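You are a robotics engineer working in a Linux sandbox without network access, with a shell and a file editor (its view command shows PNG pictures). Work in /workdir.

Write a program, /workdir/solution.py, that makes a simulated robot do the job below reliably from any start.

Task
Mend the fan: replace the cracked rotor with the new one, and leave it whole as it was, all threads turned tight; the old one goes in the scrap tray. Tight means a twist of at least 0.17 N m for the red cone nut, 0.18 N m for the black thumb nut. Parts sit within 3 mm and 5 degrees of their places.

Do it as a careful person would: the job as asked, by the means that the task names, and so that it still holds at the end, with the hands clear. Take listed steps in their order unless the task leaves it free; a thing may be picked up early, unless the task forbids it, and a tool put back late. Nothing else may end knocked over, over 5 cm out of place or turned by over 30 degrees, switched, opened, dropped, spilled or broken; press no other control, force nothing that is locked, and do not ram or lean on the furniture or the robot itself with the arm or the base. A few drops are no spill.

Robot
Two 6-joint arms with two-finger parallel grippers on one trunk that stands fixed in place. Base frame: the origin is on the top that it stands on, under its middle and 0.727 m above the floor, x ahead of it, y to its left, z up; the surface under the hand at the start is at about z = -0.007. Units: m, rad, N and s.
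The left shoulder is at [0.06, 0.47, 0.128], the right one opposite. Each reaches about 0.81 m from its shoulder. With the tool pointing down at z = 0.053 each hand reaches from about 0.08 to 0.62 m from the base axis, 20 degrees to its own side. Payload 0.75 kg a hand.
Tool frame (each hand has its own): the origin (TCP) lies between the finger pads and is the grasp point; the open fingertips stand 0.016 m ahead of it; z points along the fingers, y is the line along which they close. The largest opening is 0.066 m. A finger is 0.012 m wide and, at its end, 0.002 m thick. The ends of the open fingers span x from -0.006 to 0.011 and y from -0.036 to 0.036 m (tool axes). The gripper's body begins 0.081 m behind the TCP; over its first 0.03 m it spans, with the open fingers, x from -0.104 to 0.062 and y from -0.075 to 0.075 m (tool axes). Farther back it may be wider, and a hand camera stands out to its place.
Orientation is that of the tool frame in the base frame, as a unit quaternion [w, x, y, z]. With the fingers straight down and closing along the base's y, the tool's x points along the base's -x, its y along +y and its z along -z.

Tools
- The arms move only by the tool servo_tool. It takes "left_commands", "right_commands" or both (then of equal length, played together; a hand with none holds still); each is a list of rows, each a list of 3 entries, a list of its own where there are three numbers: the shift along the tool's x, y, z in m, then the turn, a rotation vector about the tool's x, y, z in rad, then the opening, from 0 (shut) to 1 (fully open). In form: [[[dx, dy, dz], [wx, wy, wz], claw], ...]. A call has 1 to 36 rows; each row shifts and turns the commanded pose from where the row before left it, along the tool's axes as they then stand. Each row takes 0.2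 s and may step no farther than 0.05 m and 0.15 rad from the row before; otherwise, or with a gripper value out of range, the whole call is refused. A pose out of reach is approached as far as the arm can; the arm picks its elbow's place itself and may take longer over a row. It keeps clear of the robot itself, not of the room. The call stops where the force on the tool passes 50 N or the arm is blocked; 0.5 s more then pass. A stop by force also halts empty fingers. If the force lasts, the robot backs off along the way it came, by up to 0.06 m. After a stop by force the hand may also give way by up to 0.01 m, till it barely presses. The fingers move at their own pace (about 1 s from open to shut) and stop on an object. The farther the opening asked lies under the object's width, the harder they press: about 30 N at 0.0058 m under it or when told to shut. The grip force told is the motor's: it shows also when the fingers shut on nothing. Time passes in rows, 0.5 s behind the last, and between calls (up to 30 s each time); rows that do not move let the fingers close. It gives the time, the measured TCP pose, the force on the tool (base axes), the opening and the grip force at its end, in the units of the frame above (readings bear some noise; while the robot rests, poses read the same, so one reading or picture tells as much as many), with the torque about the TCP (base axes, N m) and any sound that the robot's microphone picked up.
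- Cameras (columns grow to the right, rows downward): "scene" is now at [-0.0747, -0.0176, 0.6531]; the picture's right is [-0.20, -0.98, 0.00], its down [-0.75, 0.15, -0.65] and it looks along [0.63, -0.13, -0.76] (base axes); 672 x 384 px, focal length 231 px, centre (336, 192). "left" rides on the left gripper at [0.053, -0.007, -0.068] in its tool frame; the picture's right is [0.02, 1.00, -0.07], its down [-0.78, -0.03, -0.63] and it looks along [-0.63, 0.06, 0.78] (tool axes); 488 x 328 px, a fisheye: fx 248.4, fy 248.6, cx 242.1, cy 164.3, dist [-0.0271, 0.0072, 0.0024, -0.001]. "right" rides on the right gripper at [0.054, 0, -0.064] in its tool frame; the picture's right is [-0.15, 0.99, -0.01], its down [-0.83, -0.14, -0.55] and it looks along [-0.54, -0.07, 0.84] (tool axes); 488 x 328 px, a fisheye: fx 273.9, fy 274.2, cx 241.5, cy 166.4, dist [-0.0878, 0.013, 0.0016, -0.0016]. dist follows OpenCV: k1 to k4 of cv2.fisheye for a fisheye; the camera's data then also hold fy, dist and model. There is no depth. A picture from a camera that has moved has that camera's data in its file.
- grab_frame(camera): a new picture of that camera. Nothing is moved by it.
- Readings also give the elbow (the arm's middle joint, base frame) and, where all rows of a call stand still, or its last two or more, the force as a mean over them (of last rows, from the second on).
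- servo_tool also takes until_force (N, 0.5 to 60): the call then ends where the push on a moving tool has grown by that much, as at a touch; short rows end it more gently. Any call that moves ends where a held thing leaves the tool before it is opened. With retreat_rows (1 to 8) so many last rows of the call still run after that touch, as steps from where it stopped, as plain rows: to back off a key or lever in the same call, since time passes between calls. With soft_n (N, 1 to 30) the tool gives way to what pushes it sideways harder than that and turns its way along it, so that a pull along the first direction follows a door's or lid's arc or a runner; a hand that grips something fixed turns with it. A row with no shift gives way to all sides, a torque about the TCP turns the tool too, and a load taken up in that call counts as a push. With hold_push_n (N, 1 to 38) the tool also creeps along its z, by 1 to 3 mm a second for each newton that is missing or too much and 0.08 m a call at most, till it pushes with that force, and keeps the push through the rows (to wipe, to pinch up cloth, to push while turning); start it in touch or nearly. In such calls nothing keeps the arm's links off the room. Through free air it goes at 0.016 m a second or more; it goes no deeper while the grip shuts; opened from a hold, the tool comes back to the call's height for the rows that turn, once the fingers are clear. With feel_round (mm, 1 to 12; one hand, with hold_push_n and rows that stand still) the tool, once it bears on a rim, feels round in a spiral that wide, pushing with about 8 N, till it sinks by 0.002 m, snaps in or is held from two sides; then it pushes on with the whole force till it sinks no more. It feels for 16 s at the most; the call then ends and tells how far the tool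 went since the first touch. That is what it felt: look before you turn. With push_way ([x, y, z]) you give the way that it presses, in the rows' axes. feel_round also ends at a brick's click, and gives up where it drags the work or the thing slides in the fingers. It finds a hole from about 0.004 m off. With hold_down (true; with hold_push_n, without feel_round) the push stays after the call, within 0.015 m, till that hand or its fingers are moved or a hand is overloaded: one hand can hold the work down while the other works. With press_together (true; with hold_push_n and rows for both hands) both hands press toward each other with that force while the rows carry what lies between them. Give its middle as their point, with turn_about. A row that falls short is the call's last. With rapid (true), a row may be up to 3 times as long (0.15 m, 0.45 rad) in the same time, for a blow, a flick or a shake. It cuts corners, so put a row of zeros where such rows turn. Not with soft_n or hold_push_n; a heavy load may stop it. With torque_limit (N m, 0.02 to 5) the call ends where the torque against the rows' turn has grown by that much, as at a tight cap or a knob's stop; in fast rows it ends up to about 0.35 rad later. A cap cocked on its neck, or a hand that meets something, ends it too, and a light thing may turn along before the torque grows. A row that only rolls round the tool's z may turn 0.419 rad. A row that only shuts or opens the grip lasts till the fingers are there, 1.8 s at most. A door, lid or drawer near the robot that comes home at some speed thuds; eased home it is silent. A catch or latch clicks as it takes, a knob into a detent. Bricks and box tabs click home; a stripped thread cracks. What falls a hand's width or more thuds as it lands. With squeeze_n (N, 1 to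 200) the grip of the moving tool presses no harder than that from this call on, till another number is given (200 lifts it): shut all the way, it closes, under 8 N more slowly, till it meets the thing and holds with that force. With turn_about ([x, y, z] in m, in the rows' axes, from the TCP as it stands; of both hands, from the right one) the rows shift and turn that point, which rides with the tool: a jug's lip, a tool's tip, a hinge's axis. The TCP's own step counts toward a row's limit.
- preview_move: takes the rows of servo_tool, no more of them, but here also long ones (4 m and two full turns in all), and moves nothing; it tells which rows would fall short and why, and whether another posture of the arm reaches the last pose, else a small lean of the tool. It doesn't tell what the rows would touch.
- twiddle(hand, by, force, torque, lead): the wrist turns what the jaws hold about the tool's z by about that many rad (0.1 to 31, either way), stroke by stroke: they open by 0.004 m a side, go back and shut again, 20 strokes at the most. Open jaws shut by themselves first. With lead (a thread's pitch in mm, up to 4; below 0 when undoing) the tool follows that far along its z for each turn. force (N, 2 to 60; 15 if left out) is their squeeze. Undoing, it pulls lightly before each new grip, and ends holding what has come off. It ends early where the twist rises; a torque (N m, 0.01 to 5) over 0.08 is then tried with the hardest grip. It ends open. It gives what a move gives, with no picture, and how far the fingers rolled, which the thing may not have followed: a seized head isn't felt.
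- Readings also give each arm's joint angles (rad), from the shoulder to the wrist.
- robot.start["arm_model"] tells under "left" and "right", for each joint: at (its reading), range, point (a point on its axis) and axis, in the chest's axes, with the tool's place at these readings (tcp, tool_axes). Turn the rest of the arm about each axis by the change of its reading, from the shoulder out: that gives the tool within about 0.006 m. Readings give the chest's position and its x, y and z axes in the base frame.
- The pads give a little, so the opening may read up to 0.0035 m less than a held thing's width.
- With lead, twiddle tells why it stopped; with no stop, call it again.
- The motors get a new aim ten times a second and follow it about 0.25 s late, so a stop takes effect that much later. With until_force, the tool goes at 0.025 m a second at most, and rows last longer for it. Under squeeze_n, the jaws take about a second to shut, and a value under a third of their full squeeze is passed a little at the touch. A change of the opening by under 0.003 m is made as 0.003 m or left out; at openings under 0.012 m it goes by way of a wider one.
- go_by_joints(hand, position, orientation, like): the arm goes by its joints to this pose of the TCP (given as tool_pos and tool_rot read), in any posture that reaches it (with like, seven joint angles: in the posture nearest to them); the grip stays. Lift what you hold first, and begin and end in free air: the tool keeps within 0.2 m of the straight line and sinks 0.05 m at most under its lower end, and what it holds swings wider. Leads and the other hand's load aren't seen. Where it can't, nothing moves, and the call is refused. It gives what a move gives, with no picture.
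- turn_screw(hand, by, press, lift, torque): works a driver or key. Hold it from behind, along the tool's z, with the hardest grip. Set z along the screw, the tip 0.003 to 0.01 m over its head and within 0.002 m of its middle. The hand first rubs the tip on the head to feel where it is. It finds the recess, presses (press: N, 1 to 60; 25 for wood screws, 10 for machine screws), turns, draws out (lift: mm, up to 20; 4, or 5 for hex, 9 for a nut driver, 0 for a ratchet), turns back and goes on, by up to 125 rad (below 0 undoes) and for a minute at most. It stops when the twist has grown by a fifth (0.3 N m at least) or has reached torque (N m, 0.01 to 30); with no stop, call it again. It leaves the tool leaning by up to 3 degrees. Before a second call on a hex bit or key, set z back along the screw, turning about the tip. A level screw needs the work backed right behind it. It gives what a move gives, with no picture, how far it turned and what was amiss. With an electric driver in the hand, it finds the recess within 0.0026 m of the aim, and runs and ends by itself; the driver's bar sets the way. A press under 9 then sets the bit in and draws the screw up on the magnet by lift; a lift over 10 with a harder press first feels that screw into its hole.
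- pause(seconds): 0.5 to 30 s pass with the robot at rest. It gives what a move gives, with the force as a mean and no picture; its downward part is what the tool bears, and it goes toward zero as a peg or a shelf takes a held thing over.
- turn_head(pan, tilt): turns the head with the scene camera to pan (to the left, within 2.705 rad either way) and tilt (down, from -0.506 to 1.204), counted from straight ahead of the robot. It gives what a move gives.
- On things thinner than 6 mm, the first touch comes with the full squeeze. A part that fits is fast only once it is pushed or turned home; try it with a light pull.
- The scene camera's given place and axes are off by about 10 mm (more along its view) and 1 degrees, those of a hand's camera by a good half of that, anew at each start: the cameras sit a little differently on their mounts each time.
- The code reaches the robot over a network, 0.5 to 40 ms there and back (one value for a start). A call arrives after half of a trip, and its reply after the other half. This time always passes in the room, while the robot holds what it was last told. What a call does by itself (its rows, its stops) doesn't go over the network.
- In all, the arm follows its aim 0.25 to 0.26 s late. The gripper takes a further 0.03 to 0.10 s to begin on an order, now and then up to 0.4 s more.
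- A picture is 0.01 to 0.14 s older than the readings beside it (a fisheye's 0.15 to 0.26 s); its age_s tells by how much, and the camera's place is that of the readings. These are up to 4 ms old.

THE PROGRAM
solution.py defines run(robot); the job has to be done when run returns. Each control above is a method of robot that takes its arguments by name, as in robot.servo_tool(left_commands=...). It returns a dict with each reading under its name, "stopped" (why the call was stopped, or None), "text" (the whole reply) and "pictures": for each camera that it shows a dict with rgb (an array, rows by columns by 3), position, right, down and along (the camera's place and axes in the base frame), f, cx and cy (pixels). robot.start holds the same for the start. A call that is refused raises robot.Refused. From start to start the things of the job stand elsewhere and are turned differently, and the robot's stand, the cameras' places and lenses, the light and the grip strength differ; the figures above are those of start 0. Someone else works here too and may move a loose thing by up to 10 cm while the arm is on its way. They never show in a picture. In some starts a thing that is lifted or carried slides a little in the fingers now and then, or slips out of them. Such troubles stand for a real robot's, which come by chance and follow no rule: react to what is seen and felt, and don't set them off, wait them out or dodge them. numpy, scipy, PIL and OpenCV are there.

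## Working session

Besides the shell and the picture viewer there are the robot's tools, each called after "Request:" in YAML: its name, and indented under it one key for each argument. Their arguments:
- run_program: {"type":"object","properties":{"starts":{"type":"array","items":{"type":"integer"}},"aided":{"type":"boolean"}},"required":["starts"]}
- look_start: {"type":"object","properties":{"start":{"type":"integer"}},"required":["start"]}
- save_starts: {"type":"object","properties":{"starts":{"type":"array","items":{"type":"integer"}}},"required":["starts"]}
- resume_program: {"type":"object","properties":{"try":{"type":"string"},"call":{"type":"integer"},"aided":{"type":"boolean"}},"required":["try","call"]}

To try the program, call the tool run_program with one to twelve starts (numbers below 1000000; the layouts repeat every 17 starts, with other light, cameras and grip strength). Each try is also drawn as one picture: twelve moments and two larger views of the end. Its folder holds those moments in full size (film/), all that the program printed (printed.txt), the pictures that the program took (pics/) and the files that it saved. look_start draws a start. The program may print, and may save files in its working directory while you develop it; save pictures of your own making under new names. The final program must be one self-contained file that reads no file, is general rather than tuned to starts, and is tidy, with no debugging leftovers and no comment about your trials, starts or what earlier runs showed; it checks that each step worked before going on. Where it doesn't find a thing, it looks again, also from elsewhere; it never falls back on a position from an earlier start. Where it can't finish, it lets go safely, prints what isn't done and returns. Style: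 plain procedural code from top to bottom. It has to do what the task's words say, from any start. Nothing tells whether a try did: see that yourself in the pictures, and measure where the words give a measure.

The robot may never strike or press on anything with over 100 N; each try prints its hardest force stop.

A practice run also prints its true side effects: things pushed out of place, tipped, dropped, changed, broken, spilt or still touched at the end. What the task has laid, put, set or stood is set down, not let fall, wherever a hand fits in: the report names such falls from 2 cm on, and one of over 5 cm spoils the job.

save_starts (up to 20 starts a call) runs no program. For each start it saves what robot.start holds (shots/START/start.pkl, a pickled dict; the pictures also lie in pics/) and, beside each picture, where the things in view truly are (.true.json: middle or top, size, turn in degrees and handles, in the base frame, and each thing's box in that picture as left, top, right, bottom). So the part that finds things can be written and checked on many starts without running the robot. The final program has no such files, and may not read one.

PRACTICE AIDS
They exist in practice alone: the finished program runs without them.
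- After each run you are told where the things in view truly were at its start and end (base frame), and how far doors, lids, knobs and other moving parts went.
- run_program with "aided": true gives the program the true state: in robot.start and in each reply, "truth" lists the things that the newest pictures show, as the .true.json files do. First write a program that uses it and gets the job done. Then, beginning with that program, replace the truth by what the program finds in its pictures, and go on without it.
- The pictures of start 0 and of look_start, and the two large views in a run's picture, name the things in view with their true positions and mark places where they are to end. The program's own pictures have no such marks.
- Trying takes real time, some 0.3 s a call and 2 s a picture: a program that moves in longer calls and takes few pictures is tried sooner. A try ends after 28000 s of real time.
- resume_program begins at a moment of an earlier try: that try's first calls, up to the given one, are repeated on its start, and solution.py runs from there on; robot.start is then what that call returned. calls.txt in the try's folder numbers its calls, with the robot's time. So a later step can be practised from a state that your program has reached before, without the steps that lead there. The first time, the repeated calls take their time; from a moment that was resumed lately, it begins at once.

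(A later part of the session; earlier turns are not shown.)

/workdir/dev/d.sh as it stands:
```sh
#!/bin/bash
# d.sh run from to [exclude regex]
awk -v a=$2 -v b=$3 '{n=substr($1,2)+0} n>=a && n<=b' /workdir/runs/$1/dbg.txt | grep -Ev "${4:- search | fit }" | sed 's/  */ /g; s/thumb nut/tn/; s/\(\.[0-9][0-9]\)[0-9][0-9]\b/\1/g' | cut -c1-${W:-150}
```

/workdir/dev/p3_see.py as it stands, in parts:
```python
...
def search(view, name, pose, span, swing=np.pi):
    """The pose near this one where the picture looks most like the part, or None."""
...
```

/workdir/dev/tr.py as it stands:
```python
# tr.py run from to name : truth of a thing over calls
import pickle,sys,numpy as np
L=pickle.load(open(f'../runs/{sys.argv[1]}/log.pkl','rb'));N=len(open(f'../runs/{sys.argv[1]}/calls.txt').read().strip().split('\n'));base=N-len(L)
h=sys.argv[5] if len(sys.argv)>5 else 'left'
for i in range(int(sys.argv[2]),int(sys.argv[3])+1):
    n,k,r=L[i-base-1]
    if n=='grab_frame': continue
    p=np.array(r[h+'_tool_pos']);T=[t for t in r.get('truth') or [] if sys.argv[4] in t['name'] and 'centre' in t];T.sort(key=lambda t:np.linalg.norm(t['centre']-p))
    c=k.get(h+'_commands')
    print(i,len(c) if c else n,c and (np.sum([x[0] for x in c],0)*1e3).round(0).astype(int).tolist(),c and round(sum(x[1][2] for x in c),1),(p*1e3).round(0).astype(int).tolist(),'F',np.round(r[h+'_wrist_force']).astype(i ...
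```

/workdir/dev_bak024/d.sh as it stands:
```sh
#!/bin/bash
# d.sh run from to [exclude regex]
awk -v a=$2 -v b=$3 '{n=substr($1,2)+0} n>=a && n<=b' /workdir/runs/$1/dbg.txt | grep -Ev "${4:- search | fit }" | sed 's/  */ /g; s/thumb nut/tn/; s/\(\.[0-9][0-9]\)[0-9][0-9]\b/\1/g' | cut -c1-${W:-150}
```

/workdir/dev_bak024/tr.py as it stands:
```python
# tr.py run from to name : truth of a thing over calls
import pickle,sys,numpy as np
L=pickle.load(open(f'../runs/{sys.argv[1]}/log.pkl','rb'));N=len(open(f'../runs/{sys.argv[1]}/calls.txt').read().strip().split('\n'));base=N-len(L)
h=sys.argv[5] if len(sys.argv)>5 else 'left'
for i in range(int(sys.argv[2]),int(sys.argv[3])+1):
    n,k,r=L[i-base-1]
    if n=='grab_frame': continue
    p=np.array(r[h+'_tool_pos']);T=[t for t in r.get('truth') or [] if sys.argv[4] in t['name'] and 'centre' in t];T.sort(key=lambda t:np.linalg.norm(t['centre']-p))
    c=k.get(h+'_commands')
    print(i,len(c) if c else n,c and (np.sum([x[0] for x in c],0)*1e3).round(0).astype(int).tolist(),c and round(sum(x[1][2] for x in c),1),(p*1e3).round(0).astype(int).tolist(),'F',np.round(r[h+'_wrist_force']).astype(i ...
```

Request:
resume_program:
  try: "025_start39"
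  call: 149
  aided: true

```text
start 39: the program ran to its end; ended at 262 s after 7 calls; force stops 0; side effects: vent frame is still touched; picture: runs/027_start39/film.png
truly, at the start (base frame, m): exhaust fan frame middle [0.359, 0.03, 0.047], turned -71.0 degrees; new rotor middle [0.235, -0.236, 0.016], turned -9.0 degrees; wire guard middle [0.359, 0.03, 0.093], turned -71.0 degrees; red cone nut middle [0.359, 0.03, 0.071], turned -71.0 degrees; black thumb nut middle [0.266, 0.077, 0.085], turned -71.0 degrees; black thumb nut middle [0.453, -0.017, 0.085], turned -71.0 degrees; cracked rotor middle [0.361, 0.028, 0.048], turned -71.0 degrees; scrap tray top [0.406, -0.339, 0.009], turned 91.0 degrees; fan repair board middle [0.327, -0.045, 0.0], turned -87.0 degrees; scrap tray middle [0.406, -0.339, 0.016], turned -89.0 degrees; exhaust fan leaflet middle [0.607, 0.002, 0.125], turned -85.0 degrees
truly, at the end (base frame, m): exhaust fan frame middle [0.304, 0.02, 0.047], turned -25.0 degrees; new rotor middle [0.235, -0.236, 0.016], turned -9.0 degrees; wire guard middle [0.304, 0.02, 0.093], turned -25.0 degrees; red cone nut middle [0.304, 0.02, 0.071], turned -25.0 degrees; black thumb nut middle [0.204, 0.196, 0.013], turned -52.0 degrees; black thumb nut middle [0.403, 0.057, 0.085], turned -123.0 degrees; cracked rotor middle [0.307, 0.02, 0.048], turned -26.0 degrees; scrap tray top [0.406, -0.339, 0.009], turned 91.0 degrees; fan repair board middle [0.327, -0.045, 0.0], turned -87.0 degrees; exhaust fan leaflet middle [0.607, 0.002, 0.125], turned -85.0 degrees; scrap tray middle [0.406, -0.339, 0.015], turned -89.0 degrees
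start [0.4039, 0.0451, 0.0975] [0.902, 0.714, 0.0, 0.92, -0.031, 1.478, -2.789] [-1.1, 1.6, -1.2] -0.02 0.0414 ([0.406, 0.053, 0.085], -26.0) 
every row is in reach
shut [0.4052, 0.0438, 0.0977] [0.902, 0.714, 0.0, 0.92, -0.031, 1.471, -2.793] [3.2, -3.7, -0.2] -0.04 0.0236 ([0.406, 0.053, 0.085], -125.0) 
0 [0.4071, 0.0435, 0.0979] [0.901, 0.714, 0.0, 0.92, -0.033, 1.464, -2.615] [1.4, -0.2, -0.5] -0.44 0.0232 ([0.406, 0.053, 0.085], -125.0) 
1 [0.4082, 0.0457, 0.0977] [0.897, 0.714, 0.0, 0.92, -0.037, 1.468, -2.405] [2.5, 0.0, -0.7] -0.22 0.022 ([0.404, 0.055, 0.085], -124.0) 
2 [0.41, 0.0474, 0.0977] [0.894, 0.714, 0.0, 0.92, -0.04, 1.47, -2.197] [1.4, 2.7, 0.1] -0.17 0.0205 ([0.403, 0.056, 0.085], -124.0) 
3 [0.411, 0.0508, 0.0988] [0.888, 0.714, 0.0, 0.916, -0.042, 1.482, -2.004] [-0.5, 6.7, 0.3] -0.35 0.0175 ([0.402, 0.057, 0.085], -123.0) 
4 [0.4162, 0.0558, 0.0995] [0.878, 0.712, 0.0, 0.916, -0.047, 1.485, -1.794] [1.9, -1.2, 0.4] -0.02 0.0 ([0.403, 0.057, 0.085], -123.0) stopped in row 1 (left hand): the held thing left the tool;
```

```bash
cd /workdir/dev; python3 - <<'EOF'
import pickle
L=pickle.load(open('../runs/025_start39/log.pkl','rb'))
print(L[149][2]['text'])
print([t for t in L[149][2]['truth'] if 'thumb' in t['name']])
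EOF
python3 tr.py 025_start39 70 90 thumb; ls ../runs/025_start39/pics | sed -n 30,50p
```

```text
time_s: 259.4
left_tool_pos: [0.4177, 0.0576, 0.0997]
left_tool_rot: [0.012, 0.81, 0.586, 0.025]
left_wrist_force: [1.4, -2.5, 0.9]
left_ft_torque: [0.01, 0.09, 0.07]
left_gripper_width: 0.0
left_grip_force: 16.2
left_joint angles: [0.874, 0.71, 0.0, 0.918, -0.049, 1.485, -1.012]
left_elbow: [0.215, 0.2849, 0.316]
right_tool_pos: [0.3314, -0.0864, 0.0764]
right_tool_rot: [0.098, 0.096, 0.851, 0.508]
right_wrist_force: [-0.6, -0.4, 7.6]
right_still pressing with: 6
right_ft_torque: [0.15, 0.06, 0.01]
right_gripper_width: 0.0
right_grip_force: 26.1
right_joint angles: [0.777, 0.222, 0.0, 2.265, 2.251, 0.565, -1.087]
right_elbow: [0.1491, -0.3831, 0.4081]
left joints allow a turn about the tool's z of: [1.92, -4.014]
chest position: [0.0001, -0.0001, 0.1279]
chest axes: [[1.0, 0.0, 0.0001], [0.0, 1.0, 0.0], [-0.0001, 0.0, 1.0]]
head pan, tilt: [-0.443, 0.918]
stopped in row 6 (left hand): the held thing left the tool; the commanded pose is now the measured one
[{'name': 'black thumb nut', 'centre': [0.204, 0.196, 0.013], 'size': [0.025, 0.025, 0.016], 'yaw': -52.0, 'tilt': 0, 'foot_top_z': [0.005, 0.02]}, {'name': 'black thumb nut', 'centre': [0.404, 0.055, 0.085], 'size': [0.025, 0.025, 0.016], 'yaw': -124.0, 'tilt': 0, 'foot_top_z': [0.077, 0.093]}]
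70 7 [79, 60, -29] -0.1 [308, 110, 172] F [4, -5, 2] -0.05 w 0.0589 ([0.406, 0.053, 0.085], -26.0, 0) 
71 servo_tool None None [308, 110, 172] F [3, -6, 2] 0.01 w 0.0589 ([0.406, 0.053, 0.085], -26.0, 0) 
72 go_by_joints None None [308, 110, 172] F [4, -4, 1] 0.01 w 0.0589 ([0.406, 0.053, 0.085], -26.0, 0) 
73 servo_tool None None [308, 110, 172] F [3, -6, 1] 0.01 w 0.0589 ([0.406, 0.053, 0.085], -26.0, 0) 
74 servo_tool None None [308, 110, 172] F [4, -5, 1] 0.0 w 0.0589 ([0.406, 0.053, 0.085], -26.0, 0) 
75 servo_tool None None [308, 110, 172] F [3, -5, 1] -0.03 w 0.0589 ([0.406, 0.053, 0.085], -26.0, 0) 
76 1 [0, 0, 0] 0.0 [307, 110, 172] F [0, -1, -1] 0.0 w 0.041 ([0.406, 0.053, 0.085], -26.0, 0) 
77 9 [-64, -159, 23] 0.3 [201, -26, 148] F [-2, 6, -1] 0.02 w 0.041 ([0.207, -0.014, 0.085], -26.0, 0) 
78 6 [0, 1, 12] -0.0 [203, -27, 135] F [-1, 2, -1] 0.07 w 0.041 ([0.207, -0.014, 0.085], -26.0, 0) 
80 5 [2, -1, 27] 0.0 [203, -27, 108] F [0, -2, 0] 0.03 w 0.041 ([0.207, -0.014, 0.085], -26.0, 0) 
81 4 [1, 0, 10] 0.0 [202, -26, 98] F [0, -1, 0] 0.03 w 0.041 ([0.207, -0.014, 0.085], -26.0, 0) 
82 10 [0, 0, 0] 2.9 [203, -27, 98] F [0, -1, -1] 0.06 w 0.041 ([0.207, -0.014, 0.085], -26.0, 0) 
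84 3 [-1, -1, 0] -0.0 [203, -26, 98] F [0, -1, -1] -0.08 w 0.041 ([0.207, -0.014, 0.085], -26.0, 0) 
85 15 [0, 0, -1] -5.6 [202, -26, 98] F [0, -1, 0] -0.08 w 0.0236 ([0.207, -0.014, 0.086], -67.0, 0) 
86 16 [0, 0, 0] 5.6 [202, -25, 99] F [-3, 4, -2] 0.05 w 0.0414 ([0.207, -0.014, 0.086], -67.0, 0) 
88 15 [0, 0, -1] -5.6 [202, -25, 99] F [-3, 3, -2] -0.04 w 0.0236 ([0.207, -0.014, 0.086], -107.0, 0) 
89 16 [0, 0, 0] 5.6 [202, -25, 99] F [-2, 2, -2] 0.07 w 0.0414 ([0.207, -0.014, 0.086], -107.0, 0) 
047_right.png
050_right.json
050_right.png
052_right.json
052_right.png
055_right.json
055_right.png
058_right.json
058_right.png
064_left.json
064_left.png
066_left.json
066_left.png
083_left.json
083_left.png
085_left.json
085_left.png
098_left.json
098_left.png
102_left.json
102_left.png
```

```bash
cd /workdir; cat > solution.py <<'EOF'
import numpy as np
def run(robot):
    def show(tag, r):
        p=np.array(r['left_tool_pos']);T=[t for t in r.get('truth') or [] if 'thumb' in t['name'] and 'centre' in t];T.sort(key=lambda t:np.linalg.norm(t['centre']-p))
        print(tag, r['left_tool_pos'], r['left_joint angles'][-1], r['left_wrist_force'], r['left_ft_torque'][2], r['left_gripper_width'], r['left_grip_force'], T and (T[0]['centre'],T[0]['yaw'],T[0]['tilt']), (r['stopped'] or '')[:60], [l for l in r['text'].split('\n') if l.startswith('heard')])
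    show('start', robot.start)
    for w in (0.034,0.030,0.0265,0.023,0.0195,0.016,0):
        show(w, robot.servo_tool(left_commands=[[[0,0,0],[0,0,0],w/0.066]]))
    for i in range(10):
        r=robot.servo_tool(left_commands=[[[0,0,0],[0,0,-0.04],0.0]]); show(i, r)
        if r['stopped']: break
EOF
cd dev; cat > t_b.py <<'EOF'
import pickle,glob,numpy as np
for d in sorted(glob.glob('../runs/02[045]_*')):
    L=pickle.load(open(d+'/log.pkl','rb'));out=[]
    def yaw(r):
        p=np.array(r['left_tool_pos']);T=[t for t in r.get('truth') or [] if 'nut' in t['name'] and 'centre' in t];T.sort(key=lambda t:np.linalg.norm(t['centre']-p))
        return T[0]['yaw'] if T else None
    prev=None
    for i,(n,k,r) in enumerate(L):
        if n=='grab_frame': continue
        c=k.get('left_commands')
        if c and len(c)==15 and c[0][2]==0 and abs(sum(x[1][2] for x in c)+5.6)<0.01 and yaw(r) is not None and yaw(prev) is not None:
            dy=(yaw(r)-yaw(prev)+40+180)%360-180
            if abs(dy)>5: out.append((i+1,dy))
        prev=r
    print(d[8:],out)
EOF
python3 t_b.py
```

```text
020_start10 []
020_start11 []
020_start12 []
020_start13 []
020_start14 []
020_start15 [(594, 72.0), (623, -17.0)]
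020_start16 []
020_start18 []
020_start20 []
020_start21 []
020_start7 [(856, -34.0)]
020_start8 []
024_start17 []
024_start19 []
024_start22 []
024_start23 []
024_start24 []
024_start25 []
024_start26 []
024_start27 []
024_start28 []
024_start29 []
024_start30 []
024_start31 []
025_start26 []
025_start29 []
025_start32 []
025_start33 []
025_start34 []
025_start35 []
025_start36 []
025_start37 []
025_start38 []
025_start39 [(150, -58.0), (176, 41.0), (201, 41.0), (228, 41.0), (253, 40.0)]
025_start40 []
025_start41 []
```

Request:
resume_program:
  try: "025_start39"
  call: 149
  aided: true

```text
start 39: the program ran to its end; ended at 270 s after 17 calls; force stops 0; side effects: vent frame is still touched; vent nut1 is still touched; vent nut1 was turned back after it was tightened; picture: runs/028_start39/film.png
truly, at the start (base frame, m): exhaust fan frame middle [0.359, 0.03, 0.047], turned -71.0 degrees; new rotor middle [0.235, -0.236, 0.016], turned -9.0 degrees; wire guard middle [0.359, 0.03, 0.093], turned -71.0 degrees; red cone nut middle [0.359, 0.03, 0.071], turned -71.0 degrees; black thumb nut middle [0.266, 0.077, 0.085], turned -71.0 degrees; black thumb nut middle [0.453, -0.017, 0.085], turned -71.0 degrees; cracked rotor middle [0.361, 0.028, 0.048], turned -71.0 degrees; scrap tray top [0.406, -0.339, 0.009], turned 91.0 degrees; fan repair board middle [0.327, -0.045, 0.0], turned -87.0 degrees; scrap tray middle [0.406, -0.339, 0.016], turned -89.0 degrees; exhaust fan leaflet middle [0.607, 0.002, 0.125], turned -85.0 degrees
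truly, at the end (base frame, m): exhaust fan frame middle [0.306, 0.02, 0.047], turned -26.0 degrees; new rotor middle [0.235, -0.236, 0.016], turned -9.0 degrees; wire guard middle [0.306, 0.02, 0.093], turned -26.0 degrees; red cone nut middle [0.306, 0.02, 0.071], turned -26.0 degrees; black thumb nut middle [0.204, 0.196, 0.013], turned -52.0 degrees; black thumb nut middle [0.406, 0.053, 0.085], turned -4.0 degrees; cracked rotor middle [0.309, 0.019, 0.048], turned -28.0 degrees; fan repair board middle [0.327, -0.045, 0.0], turned -87.0 degrees; exhaust fan leaflet middle [0.607, 0.002, 0.125], turned -85.0 degrees; scrap tray middle [0.406, -0.339, 0.015], turned -89.0 degrees
start [0.4039, 0.0451, 0.0975] -2.789 [-1.1, 1.6, -1.2] -0.02 0.0414 0.1 ([0.406, 0.053, 0.085], -26.0, 0)  []
0.034 [0.4049, 0.0436, 0.0976] -2.789 [3.9, -4.3, 0.3] 0.01 0.0346 0.0 ([0.406, 0.053, 0.085], -26.0, 0)  []
0.03 [0.4043, 0.0451, 0.0977] -2.789 [-4.9, 5.2, -2.6] -0.06 0.0304 0.1 ([0.406, 0.053, 0.085], -26.0, 0)  []
0.0265 [0.405, 0.0441, 0.0976] -2.789 [2.6, -2.7, -0.1] 0.03 0.0266 0.1 ([0.406, 0.053, 0.085], -26.0, 0)  []
0.023 [0.4048, 0.044, 0.0976] -2.789 [0.9, 0.0, -0.6] -0.01 0.0239 5.2 ([0.406, 0.053, 0.085], -26.0, 0)  []
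0.0195 [0.4048, 0.044, 0.0976] -2.789 [0.9, 0.5, 0.3] 0.0 0.0236 27.6 ([0.406, 0.053, 0.085], -26.0, 0)  []
0.016 [0.4048, 0.044, 0.0976] -2.789 [0.9, 0.6, -0.5] -0.02 0.0236 27.5 ([0.406, 0.053, 0.085], -26.0, 0)  []
0 [0.4048, 0.044, 0.0976] -2.789 [0.7, 0.3, -0.2] -0.03 0.0236 27.9 ([0.406, 0.053, 0.085], -26.0, 0)  []
0 [0.4048, 0.044, 0.0976] -2.765 [1.0, 2.0, 0.0] -0.22 0.0236 27.8 ([0.406, 0.053, 0.085], -25.0, 0)  []
1 [0.4049, 0.0441, 0.0976] -2.717 [0.2, 1.2, -0.3] -0.22 0.0236 28.1 ([0.406, 0.053, 0.085], -22.0, 0)  []
2 [0.4049, 0.0442, 0.0976] -2.681 [0.0, 1.4, -0.2] -0.21 0.0236 27.5 ([0.406, 0.053, 0.085], -20.0, 0)  []
3 [0.405, 0.0442, 0.0976] -2.641 [-1.2, 2.0, -0.2] -0.13 0.0236 27.7 ([0.406, 0.053, 0.085], -18.0, 0)  []
4 [0.405, 0.0443, 0.0976] -2.597 [0.2, 1.2, 0.1] -0.15 0.0236 27.9 ([0.406, 0.053, 0.085], -16.0, 0)  []
5 [0.4051, 0.0444, 0.0976] -2.557 [-1.0, 1.4, -0.1] -0.14 0.0236 27.4 ([0.406, 0.053, 0.085], -13.0, 0)  []
6 [0.4051, 0.0445, 0.0976] -2.519 [-0.4, 1.0, 0.3] -0.11 0.0236 27.6 ([0.406, 0.053, 0.085], -11.0, 0)  []
7 [0.4051, 0.0446, 0.0976] -2.475 [-2.8, 4.2, -0.1] -0.09 0.0236 28.1 ([0.406, 0.053, 0.085], -9.0, 0)  []
8 [0.4051, 0.0446, 0.0976] -2.435 [-2.2, 4.1, 0.5] -0.12 0.0236 27.8 ([0.406, 0.053, 0.085], -6.0, 0)  []
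9 [0.4051, 0.0448, 0.0979] -2.398 [-1.5, 3.8, 0.1] -0.1 0.0236 27.8 ([0.406, 0.053, 0.085], -4.0, 0)  []
```

```bash
cd /workdir; cat > solution.py <<'EOF'
import numpy as np
def run(robot):
    def yaw(r):
        p=np.array(r['left_tool_pos']);T=[t for t in r.get('truth') or [] if 'thumb' in t['name'] and 'centre' in t];T.sort(key=lambda t:np.linalg.norm(t['centre']-p))
        return T[0]['yaw']
    row=lambda w:[[0,0,0],[0,0,0],w/0.066]
    for tag,rows in (('two',[row(0.027),row(0)]),('one',[row(0)])):
        out=[]
        for i in range(10):
            r=robot.servo_tool(left_commands=rows); out.append((yaw(r),r['time_s']))
            r=robot.servo_tool(left_commands=[row(0.0414)])
        print(tag,out,r['left_tool_pos'])
EOF
```

```text
(no output)
```

Request:
resume_program:
  try: "025_start39"
  call: 149
  aided: true

```text
start 39: the program ran to its end; ended at 298 s after 40 calls; force stops 0; side effects: vent frame is still touched; picture: runs/029_start39/film.png
truly, at the start (base frame, m): exhaust fan frame middle [0.359, 0.03, 0.047], turned -71.0 degrees; new rotor middle [0.235, -0.236, 0.016], turned -9.0 degrees; wire guard middle [0.359, 0.03, 0.093], turned -71.0 degrees; red cone nut middle [0.359, 0.03, 0.071], turned -71.0 degrees; black thumb nut middle [0.266, 0.077, 0.085], turned -71.0 degrees; black thumb nut middle [0.453, -0.017, 0.085], turned -71.0 degrees; cracked rotor middle [0.361, 0.028, 0.048], turned -71.0 degrees; scrap tray top [0.406, -0.339, 0.009], turned 91.0 degrees; fan repair board middle [0.327, -0.045, 0.0], turned -87.0 degrees; scrap tray middle [0.406, -0.339, 0.016], turned -89.0 degrees; exhaust fan leaflet middle [0.607, 0.002, 0.125], turned -85.0 degrees
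truly, at the end (base frame, m): exhaust fan frame middle [0.306, 0.02, 0.047], turned -26.0 degrees; new rotor middle [0.235, -0.236, 0.016], turned -9.0 degrees; wire guard middle [0.306, 0.02, 0.093], turned -26.0 degrees; red cone nut middle [0.306, 0.02, 0.071], turned -26.0 degrees; black thumb nut middle [0.204, 0.196, 0.013], turned -52.0 degrees; black thumb nut middle [0.406, 0.053, 0.085], turned -26.0 degrees; cracked rotor middle [0.309, 0.019, 0.048], turned -28.0 degrees; fan repair board middle [0.327, -0.045, 0.0], turned -87.0 degrees; exhaust fan leaflet middle [0.607, 0.002, 0.125], turned -85.0 degrees; scrap tray middle [0.406, -0.339, 0.015], turned -89.0 degrees
two [(-26.0, 257.8), (-26.0, 259.8), (-26.0, 262.2), (-26.0, 264.4), (-26.0, 266.7), (-26.0, 268.7), (-26.0, 271.1), (-26.0, 273.2), (-26.0, 275.2), (-26.0, 277.6)] [0.4041, 0.0442, 0.0979]
one [(-26.0, 279.6), (-26.0, 281.7), (-26.0, 283.5), (-26.0, 285.5), (-26.0, 287.5), (-26.0, 289.6), (-26.0, 291.6), (-26.0, 293.4), (-26.0, 295.4), (-26.0, 297.5)] [0.4044, 0.044, 0.0978]
```

```bash
cd /workdir/dev; cat > t_c.py <<'EOF'
import pickle,glob,numpy as np,collections,sys
N=collections.Counter()
for d in sorted(sum([glob.glob(f'../runs/{a}_*') for a in sys.argv[1:]],[])):
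    try: L=pickle.load(open(d+'/log.pkl','rb'))
    except: continue
    def nut(r):
        p=np.array(r['left_tool_pos']);T=[t for t in r.get('truth') or [] if 'nut' in t['name'] and 'centre' in t];T.sort(key=lambda t:np.linalg.norm(t['centre']-p))
        return T[0] if T and np.linalg.norm(T[0]['centre']-p)<0.035 else None
    prev=None;pc=1;ws=collections.defaultdict(list)
    for i,(n,k,r) in enumerate(L):
        if n=='grab_frame': continue
        c=k.get('left_commands')
        if c:
            if pc==0 and c[0][2]>0 and nut(prev) and nut(r) and 0.02<prev['left_gripper_width']<0.033:
                a,b=nut(prev),nut(r);dd=(np.array(b['centre'])-a['centre'])*1e3;dh=(np.array(r['left_tool_pos'])-prev['left_tool_pos'])*1e3
                N[a['name']]+=1;ws[a['name']].append(prev['left_gripper_width'])
                dy=(b['yaw']-a['yaw']+180)%360-180
                if np.linalg.norm(dd)>3.1 or abs(dy)>8: print(d[8:],i+1,a['name'][:9],len(c),'nut',dd.round(),dy,'tilt',a['tilt'],b['tilt'],'hand',dh.round(),'w',prev['left_gripper_width'],np.median(ws[a['name']]).round(4),'G',prev['left_grip_force'],'F',np.round(prev['left_wrist_force']),'dz',round((prev['left_tool_pos'][2]-a['centre'][2])*1e3))
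            pc=c[-1][2]
        prev=r
print(N)
EOF
python3 t_c.py 01? 020 024 025
```

```text
016_start3 165 black thu 16 nut [ 0.  1. -3.] 2.0 tilt 0 0 hand [-0.  1. -1.] w 0.0246 0.0246 G 32.7 F [ 0. -0. -0.] dz 16
016_start3 254 red cone  16 nut [ 0. -1. -2.] -12.0 tilt 1 0 hand [ 0. -0.  0.] w 0.03 0.03 G 32.9 F [-3.  5. -2.] dz 11
017_start1 279 red cone  1 nut [-1. -9.  0.] -3.0 tilt 0 1 hand [ 1.  0. -0.] w 0.0281 0.0284 G 32.8 F [-4.  1.  8.] dz 7
017_start4 376 red cone  9 nut [-2.  4.  0.] 1.0 tilt 0 0 hand [-15. -13.  -5.] w 0.0288 0.029 G 32.8 F [2. 5. 3.] dz 8
020_start12 188 black thu 16 nut [0. 0. 0.] 9.0 tilt 1 0 hand [-2.  3. -1.] w 0.0248 0.0248 G 32.8 F [ 5. -7. -1.] dz 13
020_start16 518 black thu 15 nut [0. 5. 0.] 1.0 tilt 0 0 hand [-4. -1.  0.] w 0.0226 0.0228 G 32.8 F [-1.  3. -1.] dz 14
020_start20 507 black thu 9 nut [ 0. -1. -3.] -8.0 tilt 1 0 hand [-1.  1. -0.] w 0.0242 0.0246 G 33.3 F [0. 1. 0.] dz 12
020_start7 559 black thu 16 nut [-1.  1. -3.] 0.0 tilt 0 0 hand [ 0. -0. -1.] w 0.024 0.024 G 33.0 F [-4.  6. -2.] dz 14
020_start8 259 red cone  16 nut [-4. -1. -1.] -23.0 tilt 1 0 hand [ 2.  0. -0.] w 0.0311 0.031 G 33.2 F [ 0. -1. -0.] dz 3
024_start19 537 black thu 15 nut [-1. -3.  0.] 1.0 tilt 0 0 hand [ 4. -1. -0.] w 0.0241 0.0244 G 33.4 F [-2.  5. -1.] dz 11
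024_start19 543 black thu 15 nut [-1. -4.  0.] 2.0 tilt 0 0 hand [0. 0. 1.] w 0.0242 0.0244 G 33.0 F [-2.  3. -1.] dz 11
024_start24 545 black thu 15 nut [-2. -8.  0.] 44.0 tilt 0 0 hand [-1. -1.  0.] w 0.0239 0.0241 G 33.3 F [-0.  2. -0.] dz 14
024_start25 192 black thu 16 nut [ 0.  0. -5.] 0.0 tilt 1 0 hand [ 1. -1.  1.] w 0.0255 0.0257 G 33.4 F [ 0.  2. -1.] dz 10
024_start27 265 red cone  16 nut [-1.  0. -3.] 15.0 tilt 0 0 hand [ 1. -2.  1.] w 0.0274 0.0272 G 30.9 F [-3.  6. -1.] dz 11
025_start29 127 black thu 16 nut [ 0. -1. -2.] 20.0 tilt 0 0 hand [-0. -1.  1.] w 0.0249 0.0249 G 33.6 F [ 0.  1. -2.] dz 12
025_start29 137 black thu 16 nut [-1.  0.  0.] -17.0 tilt 0 0 hand [ 0. -0. -1.] w 0.0252 0.0249 G 32.8 F [ 1. -6.  0.] dz 15
025_start33 288 red cone  1 nut [-3. -6.  0.] -1.0 tilt 0 0 hand [ 1. -1. -0.] w 0.0276 0.0276 G 32.9 F [-0.  0.  6.] dz 8
025_start41 182 black thu 9 nut [ 1.  0. -3.] 3.0 tilt 1 0 hand [-2.  2. -1.] w 0.024 0.024 G 33.1 F [ 3. -4. -0.] dz 18
025_start41 245 red cone  16 nut [-6. -1. -1.] -27.0 tilt 0 0 hand [2. 1. 1.] w 0.0289 0.029 G 32.3 F [-0.  1.  0.] dz 10
025_start41 273 red cone  9 nut [6. 8. 3.] -161.0 tilt 0 12 hand [ 0. -1. -0.] w 0.0292 0.0292 G 32.8 F [-1.  1. -1.] dz 10
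Counter({'black thumb nut': 1397, 'red cone nut': 701})
```

```bash
cd /workdir/dev; cat show.py; python3 - <<'EOF'
import pickle,numpy as np,cv2
V=pickle.load(open('../runs/025_start41/views.pkl','rb'))
ims=[v[0]['rgb'] for v in V if v[0]['n'] in (246,267,274)]+[v[0]['rgb'] for v in V if v[0]['n']>274][:1]
im=np.vstack([np.hstack(ims[:2]),np.hstack(ims[2:])]);cv2.imwrite('../pics/a.png',cv2.resize(im[...,::-1],None,fx=1.4,fy=1.4))
EOF
```

```text
import sys,pickle,cv2,numpy as np
from vis0 import tile
V=pickle.load(open(f'../runs/{sys.argv[1]}/views.pkl','rb'))
print([(v['n'],v['name'][0]) for v,_,_ in V]) if len(sys.argv)<3 else 0
ims=[]
for n in sys.argv[2:]:
    v=min(V,key=lambda x:abs(x[0]['n']-int(n)))[0];im=v['rgb'][...,::-1]
    im=im[20:348,92:580] if v['name']=='scene' else im[::-1,::-1]
    im=(255*(im/255.)**0.75).astype(np.uint8).copy();cv2.putText(im,str(v['n']),(5,20),0,.6,(0,255,255),2);ims.append(im)
if ims: cv2.imwrite('../pics/a.png',tile(ims,min(len(ims),3 if len(ims) in(3,5,6,9) else 4)))
```

View /workdir/pics/a.png

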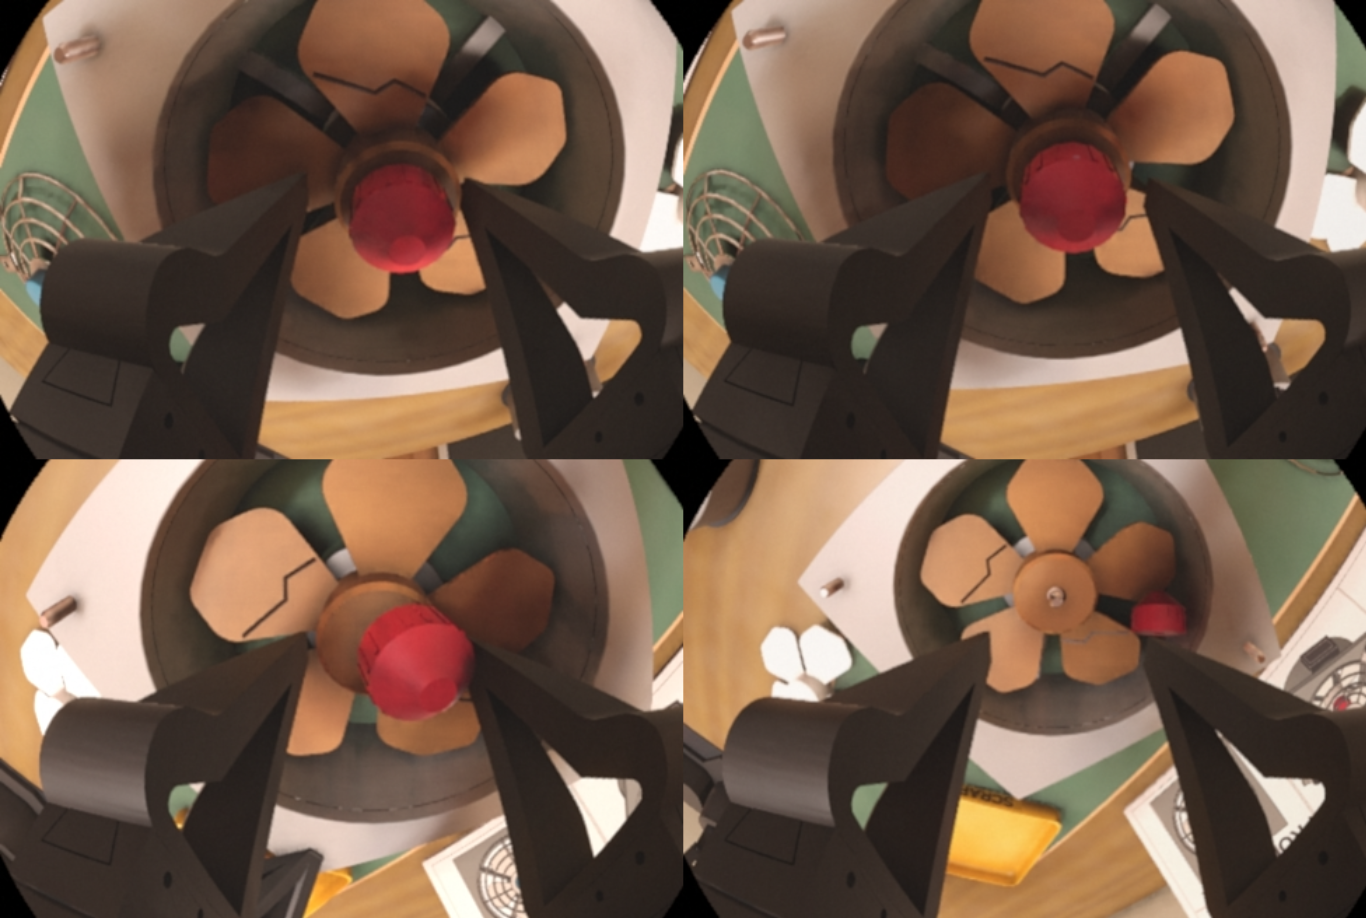

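```bash
cd /workdir; cat > solution.py <<'EOF'
import numpy as np
def run(robot):
    def nut(r):
        T=[t for t in r.get('truth') or [] if 'cone' in t['name'] and 'centre' in t]
        return np.r_[np.array(T[0]['centre'])*1e3,T[0]['yaw']]
    row=lambda w,a=0,z=0:[[0,0,z],[0,0,a],w/0.066]
    rng=np.random.default_rng(0); r=robot.start; a=0
    for F in (200,15,200,8):
        out=[];ws=[]
        for i in range(120):
            n0=nut(r); b=rng.uniform(-0.2,0.2)
            r=robot.servo_tool(left_commands=[row(0.038),row(0.038,b-a)]); da=b-a; a=b
            d=nut(r)-n0
            if np.hypot(d[0],d[1])>2.1: out.append((i,d.round().tolist()))
            r=robot.servo_tool(left_commands=[row(0)],squeeze_n=F); ws.append((r['left_gripper_width'],r['left_grip_force']))
        print(F,len(out),out[:12],np.median(ws,0),r['left_tool_pos'],nut(r),r['time_s'])
EOF
```

```text
(no output)
```

Request:
resume_program:
  try: "025_start33"
  call: 287
  aided: true

```text
start 33: the program ran to its end; ended at 1629 s after 960 calls; force stops 0; side effects: vent frame is still touched; vent cone is still touched; picture: runs/030_start33/film.png
truly, at the start (base frame, m): exhaust fan frame middle [0.283, 0.143, 0.044], turned -73.0 degrees; new rotor middle [0.257, -0.086, 0.015], turned 96.0 degrees; wire guard middle [0.283, 0.143, 0.089], turned -73.0 degrees; red cone nut middle [0.283, 0.143, 0.068], turned -73.0 degrees; black thumb nut middle [0.193, 0.191, 0.081], turned -73.0 degrees; black thumb nut middle [0.373, 0.094, 0.081], turned -73.0 degrees; cracked rotor middle [0.284, 0.14, 0.046], turned -73.0 degrees; scrap tray top [0.358, -0.317, 0.007], turned -94.0 degrees; fan repair board middle [0.304, -0.002, -0.001], turned -90.0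 degrees; exhaust fan leaflet middle [0.581, 0.152, 0.12], turned -91.0 degrees; scrap tray middle [0.358, -0.317, 0.014], turned 86.0 degrees
truly, at the end (base frame, m): exhaust fan frame middle [0.295, 0.026, 0.044], turned -23.0 degrees; new rotor middle [0.22, -0.159, 0.015], turned 82.0 degrees; wire guard middle [0.348, 0.282, 0.022], turned 12.0 degrees; red cone nut middle [0.204, 0.361, 0.014], turned -13.0 degrees; black thumb nut middle [0.189, 0.196, 0.011], turned -10.0 degrees; black thumb nut middle [0.187, 0.263, 0.011], turned 17.0 degrees; cracked rotor middle [0.298, 0.026, 0.046], turned -24.0 degrees; fan repair board middle [0.305, -0.002, -0.001], turned -90.0 degrees; scrap tray middle [0.359, -0.317, 0.014], turned 86.0 degrees; exhaust fan leaflet middle [0.581, 0.152, 0.12], turned -91.0 degrees
200 2 [(0, [-1.0, -4.0, 0.0, -2.0]), (1, [-2.0, -3.0, 0.0, -2.0])] [2.73e-02 3.30e+01] [0.2077, 0.3641, 0.0216] [206. 360.  14. -11.] 760.7
15 0 [] [ 0.0276 12.9   ] [0.2074, 0.364, 0.0214] [204. 361.  14. -11.] 1065.4
200 0 [] [2.73e-02 3.30e+01] [0.2078, 0.3648, 0.022] [205. 361.  14. -12.] 1318.0
8 0 [] [0.0279 6.3   ] [0.2074, 0.3648, 0.0215] [204. 361.  14. -13.] 1628.9
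```

```bash
cd /workdir/dev; cat > t_d.py <<'EOF'
import re,glob,sys,numpy as np,collections
C=collections.Counter()
for d in sorted(sum([glob.glob(f'../runs/{a}_*') for a in sys.argv[1:]],[])):
    cur=None;out=[]
    for l in open(d+'/dbg.txt'):
        if 'CHECK' in l:
            cur='taking off' in l and 'nut' in l
            if cur: out.append([])
        m=re.search(r'\] nut .* nut (0\.\d+) (0\.\d+) \[([^\]]*)\]',l)
        if m:
            C[m.group(1),m.group(2)]+=1
            if cur: out[-1].append(float(m.group(3).split()[2]))
    print(d[8:],' | '.join(' '.join('%.1f'%v for v in o) for o in out))
print(C)
EOF
python3 t_d.py 025; W=170 ./d.sh 025_start41 116 140
```

```text
025_start26 0.3 1.2 1.7 2.6 3.4 4.7 6.1 6.3 6.6 6.4 | 0.3 1.5 2.8 3.6 4.2 5.4 6.2 6.5 6.7 | -0.1 0.8 1.6 2.5 3.3 4.1 5.0 6.1 6.6 6.4
025_start29 -0.6 0.0 0.9 1.9 2.7 3.9 5.0 5.3 6.2 6.1 6.3 | -0.2 1.0 2.2 3.2 4.0 5.2 6.1 6.2 6.6 | -0.0 0.8 1.6 2.5 3.7 4.4 5.5 5.7 5.5 5.6
025_start32 -0.2 0.7 1.6 2.4 3.5 4.4 5.3 6.2 6.2 5.8 | 0.1 1.5 2.6 3.6 4.3 4.9 6.2 6.5 6.0 | -0.3 0.7 1.8 2.6 3.9 4.7 5.5 6.1 6.1 6.2
025_start33 -0.1 0.6 1.7 2.7 3.2 4.3 5.3 5.8 5.5 5.6 | 0.7 1.2 2.3 3.4 4.2 4.8 6.0 6.0 6.3 | 0.1 0.6 1.7 2.5 3.5 4.2 5.0 5.3 5.3 5.3
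025_start34 -0.0 0.8 1.6 2.3 3.2 4.6 6.0 5.7 6.0 5.0 | 0.4 1.5 2.6 3.6 4.6 5.4 6.1 6.3 5.9 | -0.1 0.7 1.6 2.4 3.1 4.0 4.7 4.9 4.8 5.0
025_start35 -0.1 0.9 1.9 3.0 4.2 5.3 5.8 6.0 6.1 6.1 | 0.4 1.4 2.2 3.2 4.2 5.2 5.9 6.2 6.1 | -0.2 0.6 1.8 2.7 3.4 4.1 5.4 6.1 6.0 5.7
025_start36 -1.0 -0.6 0.3 1.3 2.4 3.1 4.0 4.9 5.3 5.6 5.7 | -0.0 1.6 2.8 3.9 4.8 5.6 6.6 6.7 6.3 | -0.3 0.5 1.4 2.2 3.2 4.4 5.3 6.1 6.2 6.2
025_start37 0.1 0.9 1.8 2.9 4.3 5.1 5.6 6.0 6.0 5.4 | -0.1 1.1 1.8 2.4 3.5 4.6 5.3 5.7 5.6 5.8 | -0.2 0.7 1.6 2.6 3.5 4.5 5.2 5.3 5.2 5.3
025_start38 0.4 1.1 2.3 3.2 4.4 5.5 6.6 6.8 6.6 | 0.6 1.5 2.3 3.5 4.5 5.0 6.3 6.6 5.7 | 0.1 1.0 1.8 2.8 3.8 4.6 5.7 6.0 6.2 5.9
025_start39 -0.1 0.2 0.9 1.7 2.5 3.4 4.2 5.0 5.4 5.4 6.1 | 0.1 | 0.2 | 0.1 | 0.1 | 0.4 | 
025_start40 -0.1 0.7 1.7 2.5 3.2 4.1 5.2 6.0 5.9 6.1 | -0.1 1.6 2.6 3.6 4.8 5.8 6.3 6.3 6.3 | -0.3 0.4 1.3 2.3 3.3 4.1 5.0 5.7 5.9 5.8
025_start41 -0.1 0.6 1.5 2.3 3.2 4.0 4.9 5.8 5.8 5.8 |  | 0.1 1.1 2.5 3.5 4.6 5.7 6.4 6.8 6.5 | -0.4 0.5 1.5 2.2 3.1 4.0 4.8 5.5 5.4 |  |  |  |  | 
Counter({('0.004', '0.68'): 552, ('0.004', '0.35'): 11, ('0.012', '0.68'): 2})
[117 215s] settle 1 [0.4 0.1 0.2] [2.8 0.5 0.4]
[118 216s] grip near tn 0.3 F[-0.6, 2.2, -0.1] T0.00
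[119 218s] pull [ 0.4 -0.9 25. ] F[1.1, -4.0, 0.8] T0.00
[123 224s] TROUBLE taking off the near tn the left arm was stopped: stopped in row 6 (left hand): the held thing left the tool; the commanded pose is now the measured one
[130 234s] CHECK taking off the near tn
[133 237s] loose near tn 133 [209.9 218.5 36.6] 28.2 [-0.01 -0.13] ([0.219, 0.212, 0.015], -3.0, 0)
[135 240s] CHECK taking off the far tn
[137 244s] track 137 False [0.83 0.88 1. 1. ] 0.91 79.0 0.69 [-0.6 1.9 -0. -1.3 0.4] [-0.2 0.3 0.2] ([0.305, 0.024, 0.05], -25.0, 0)
```

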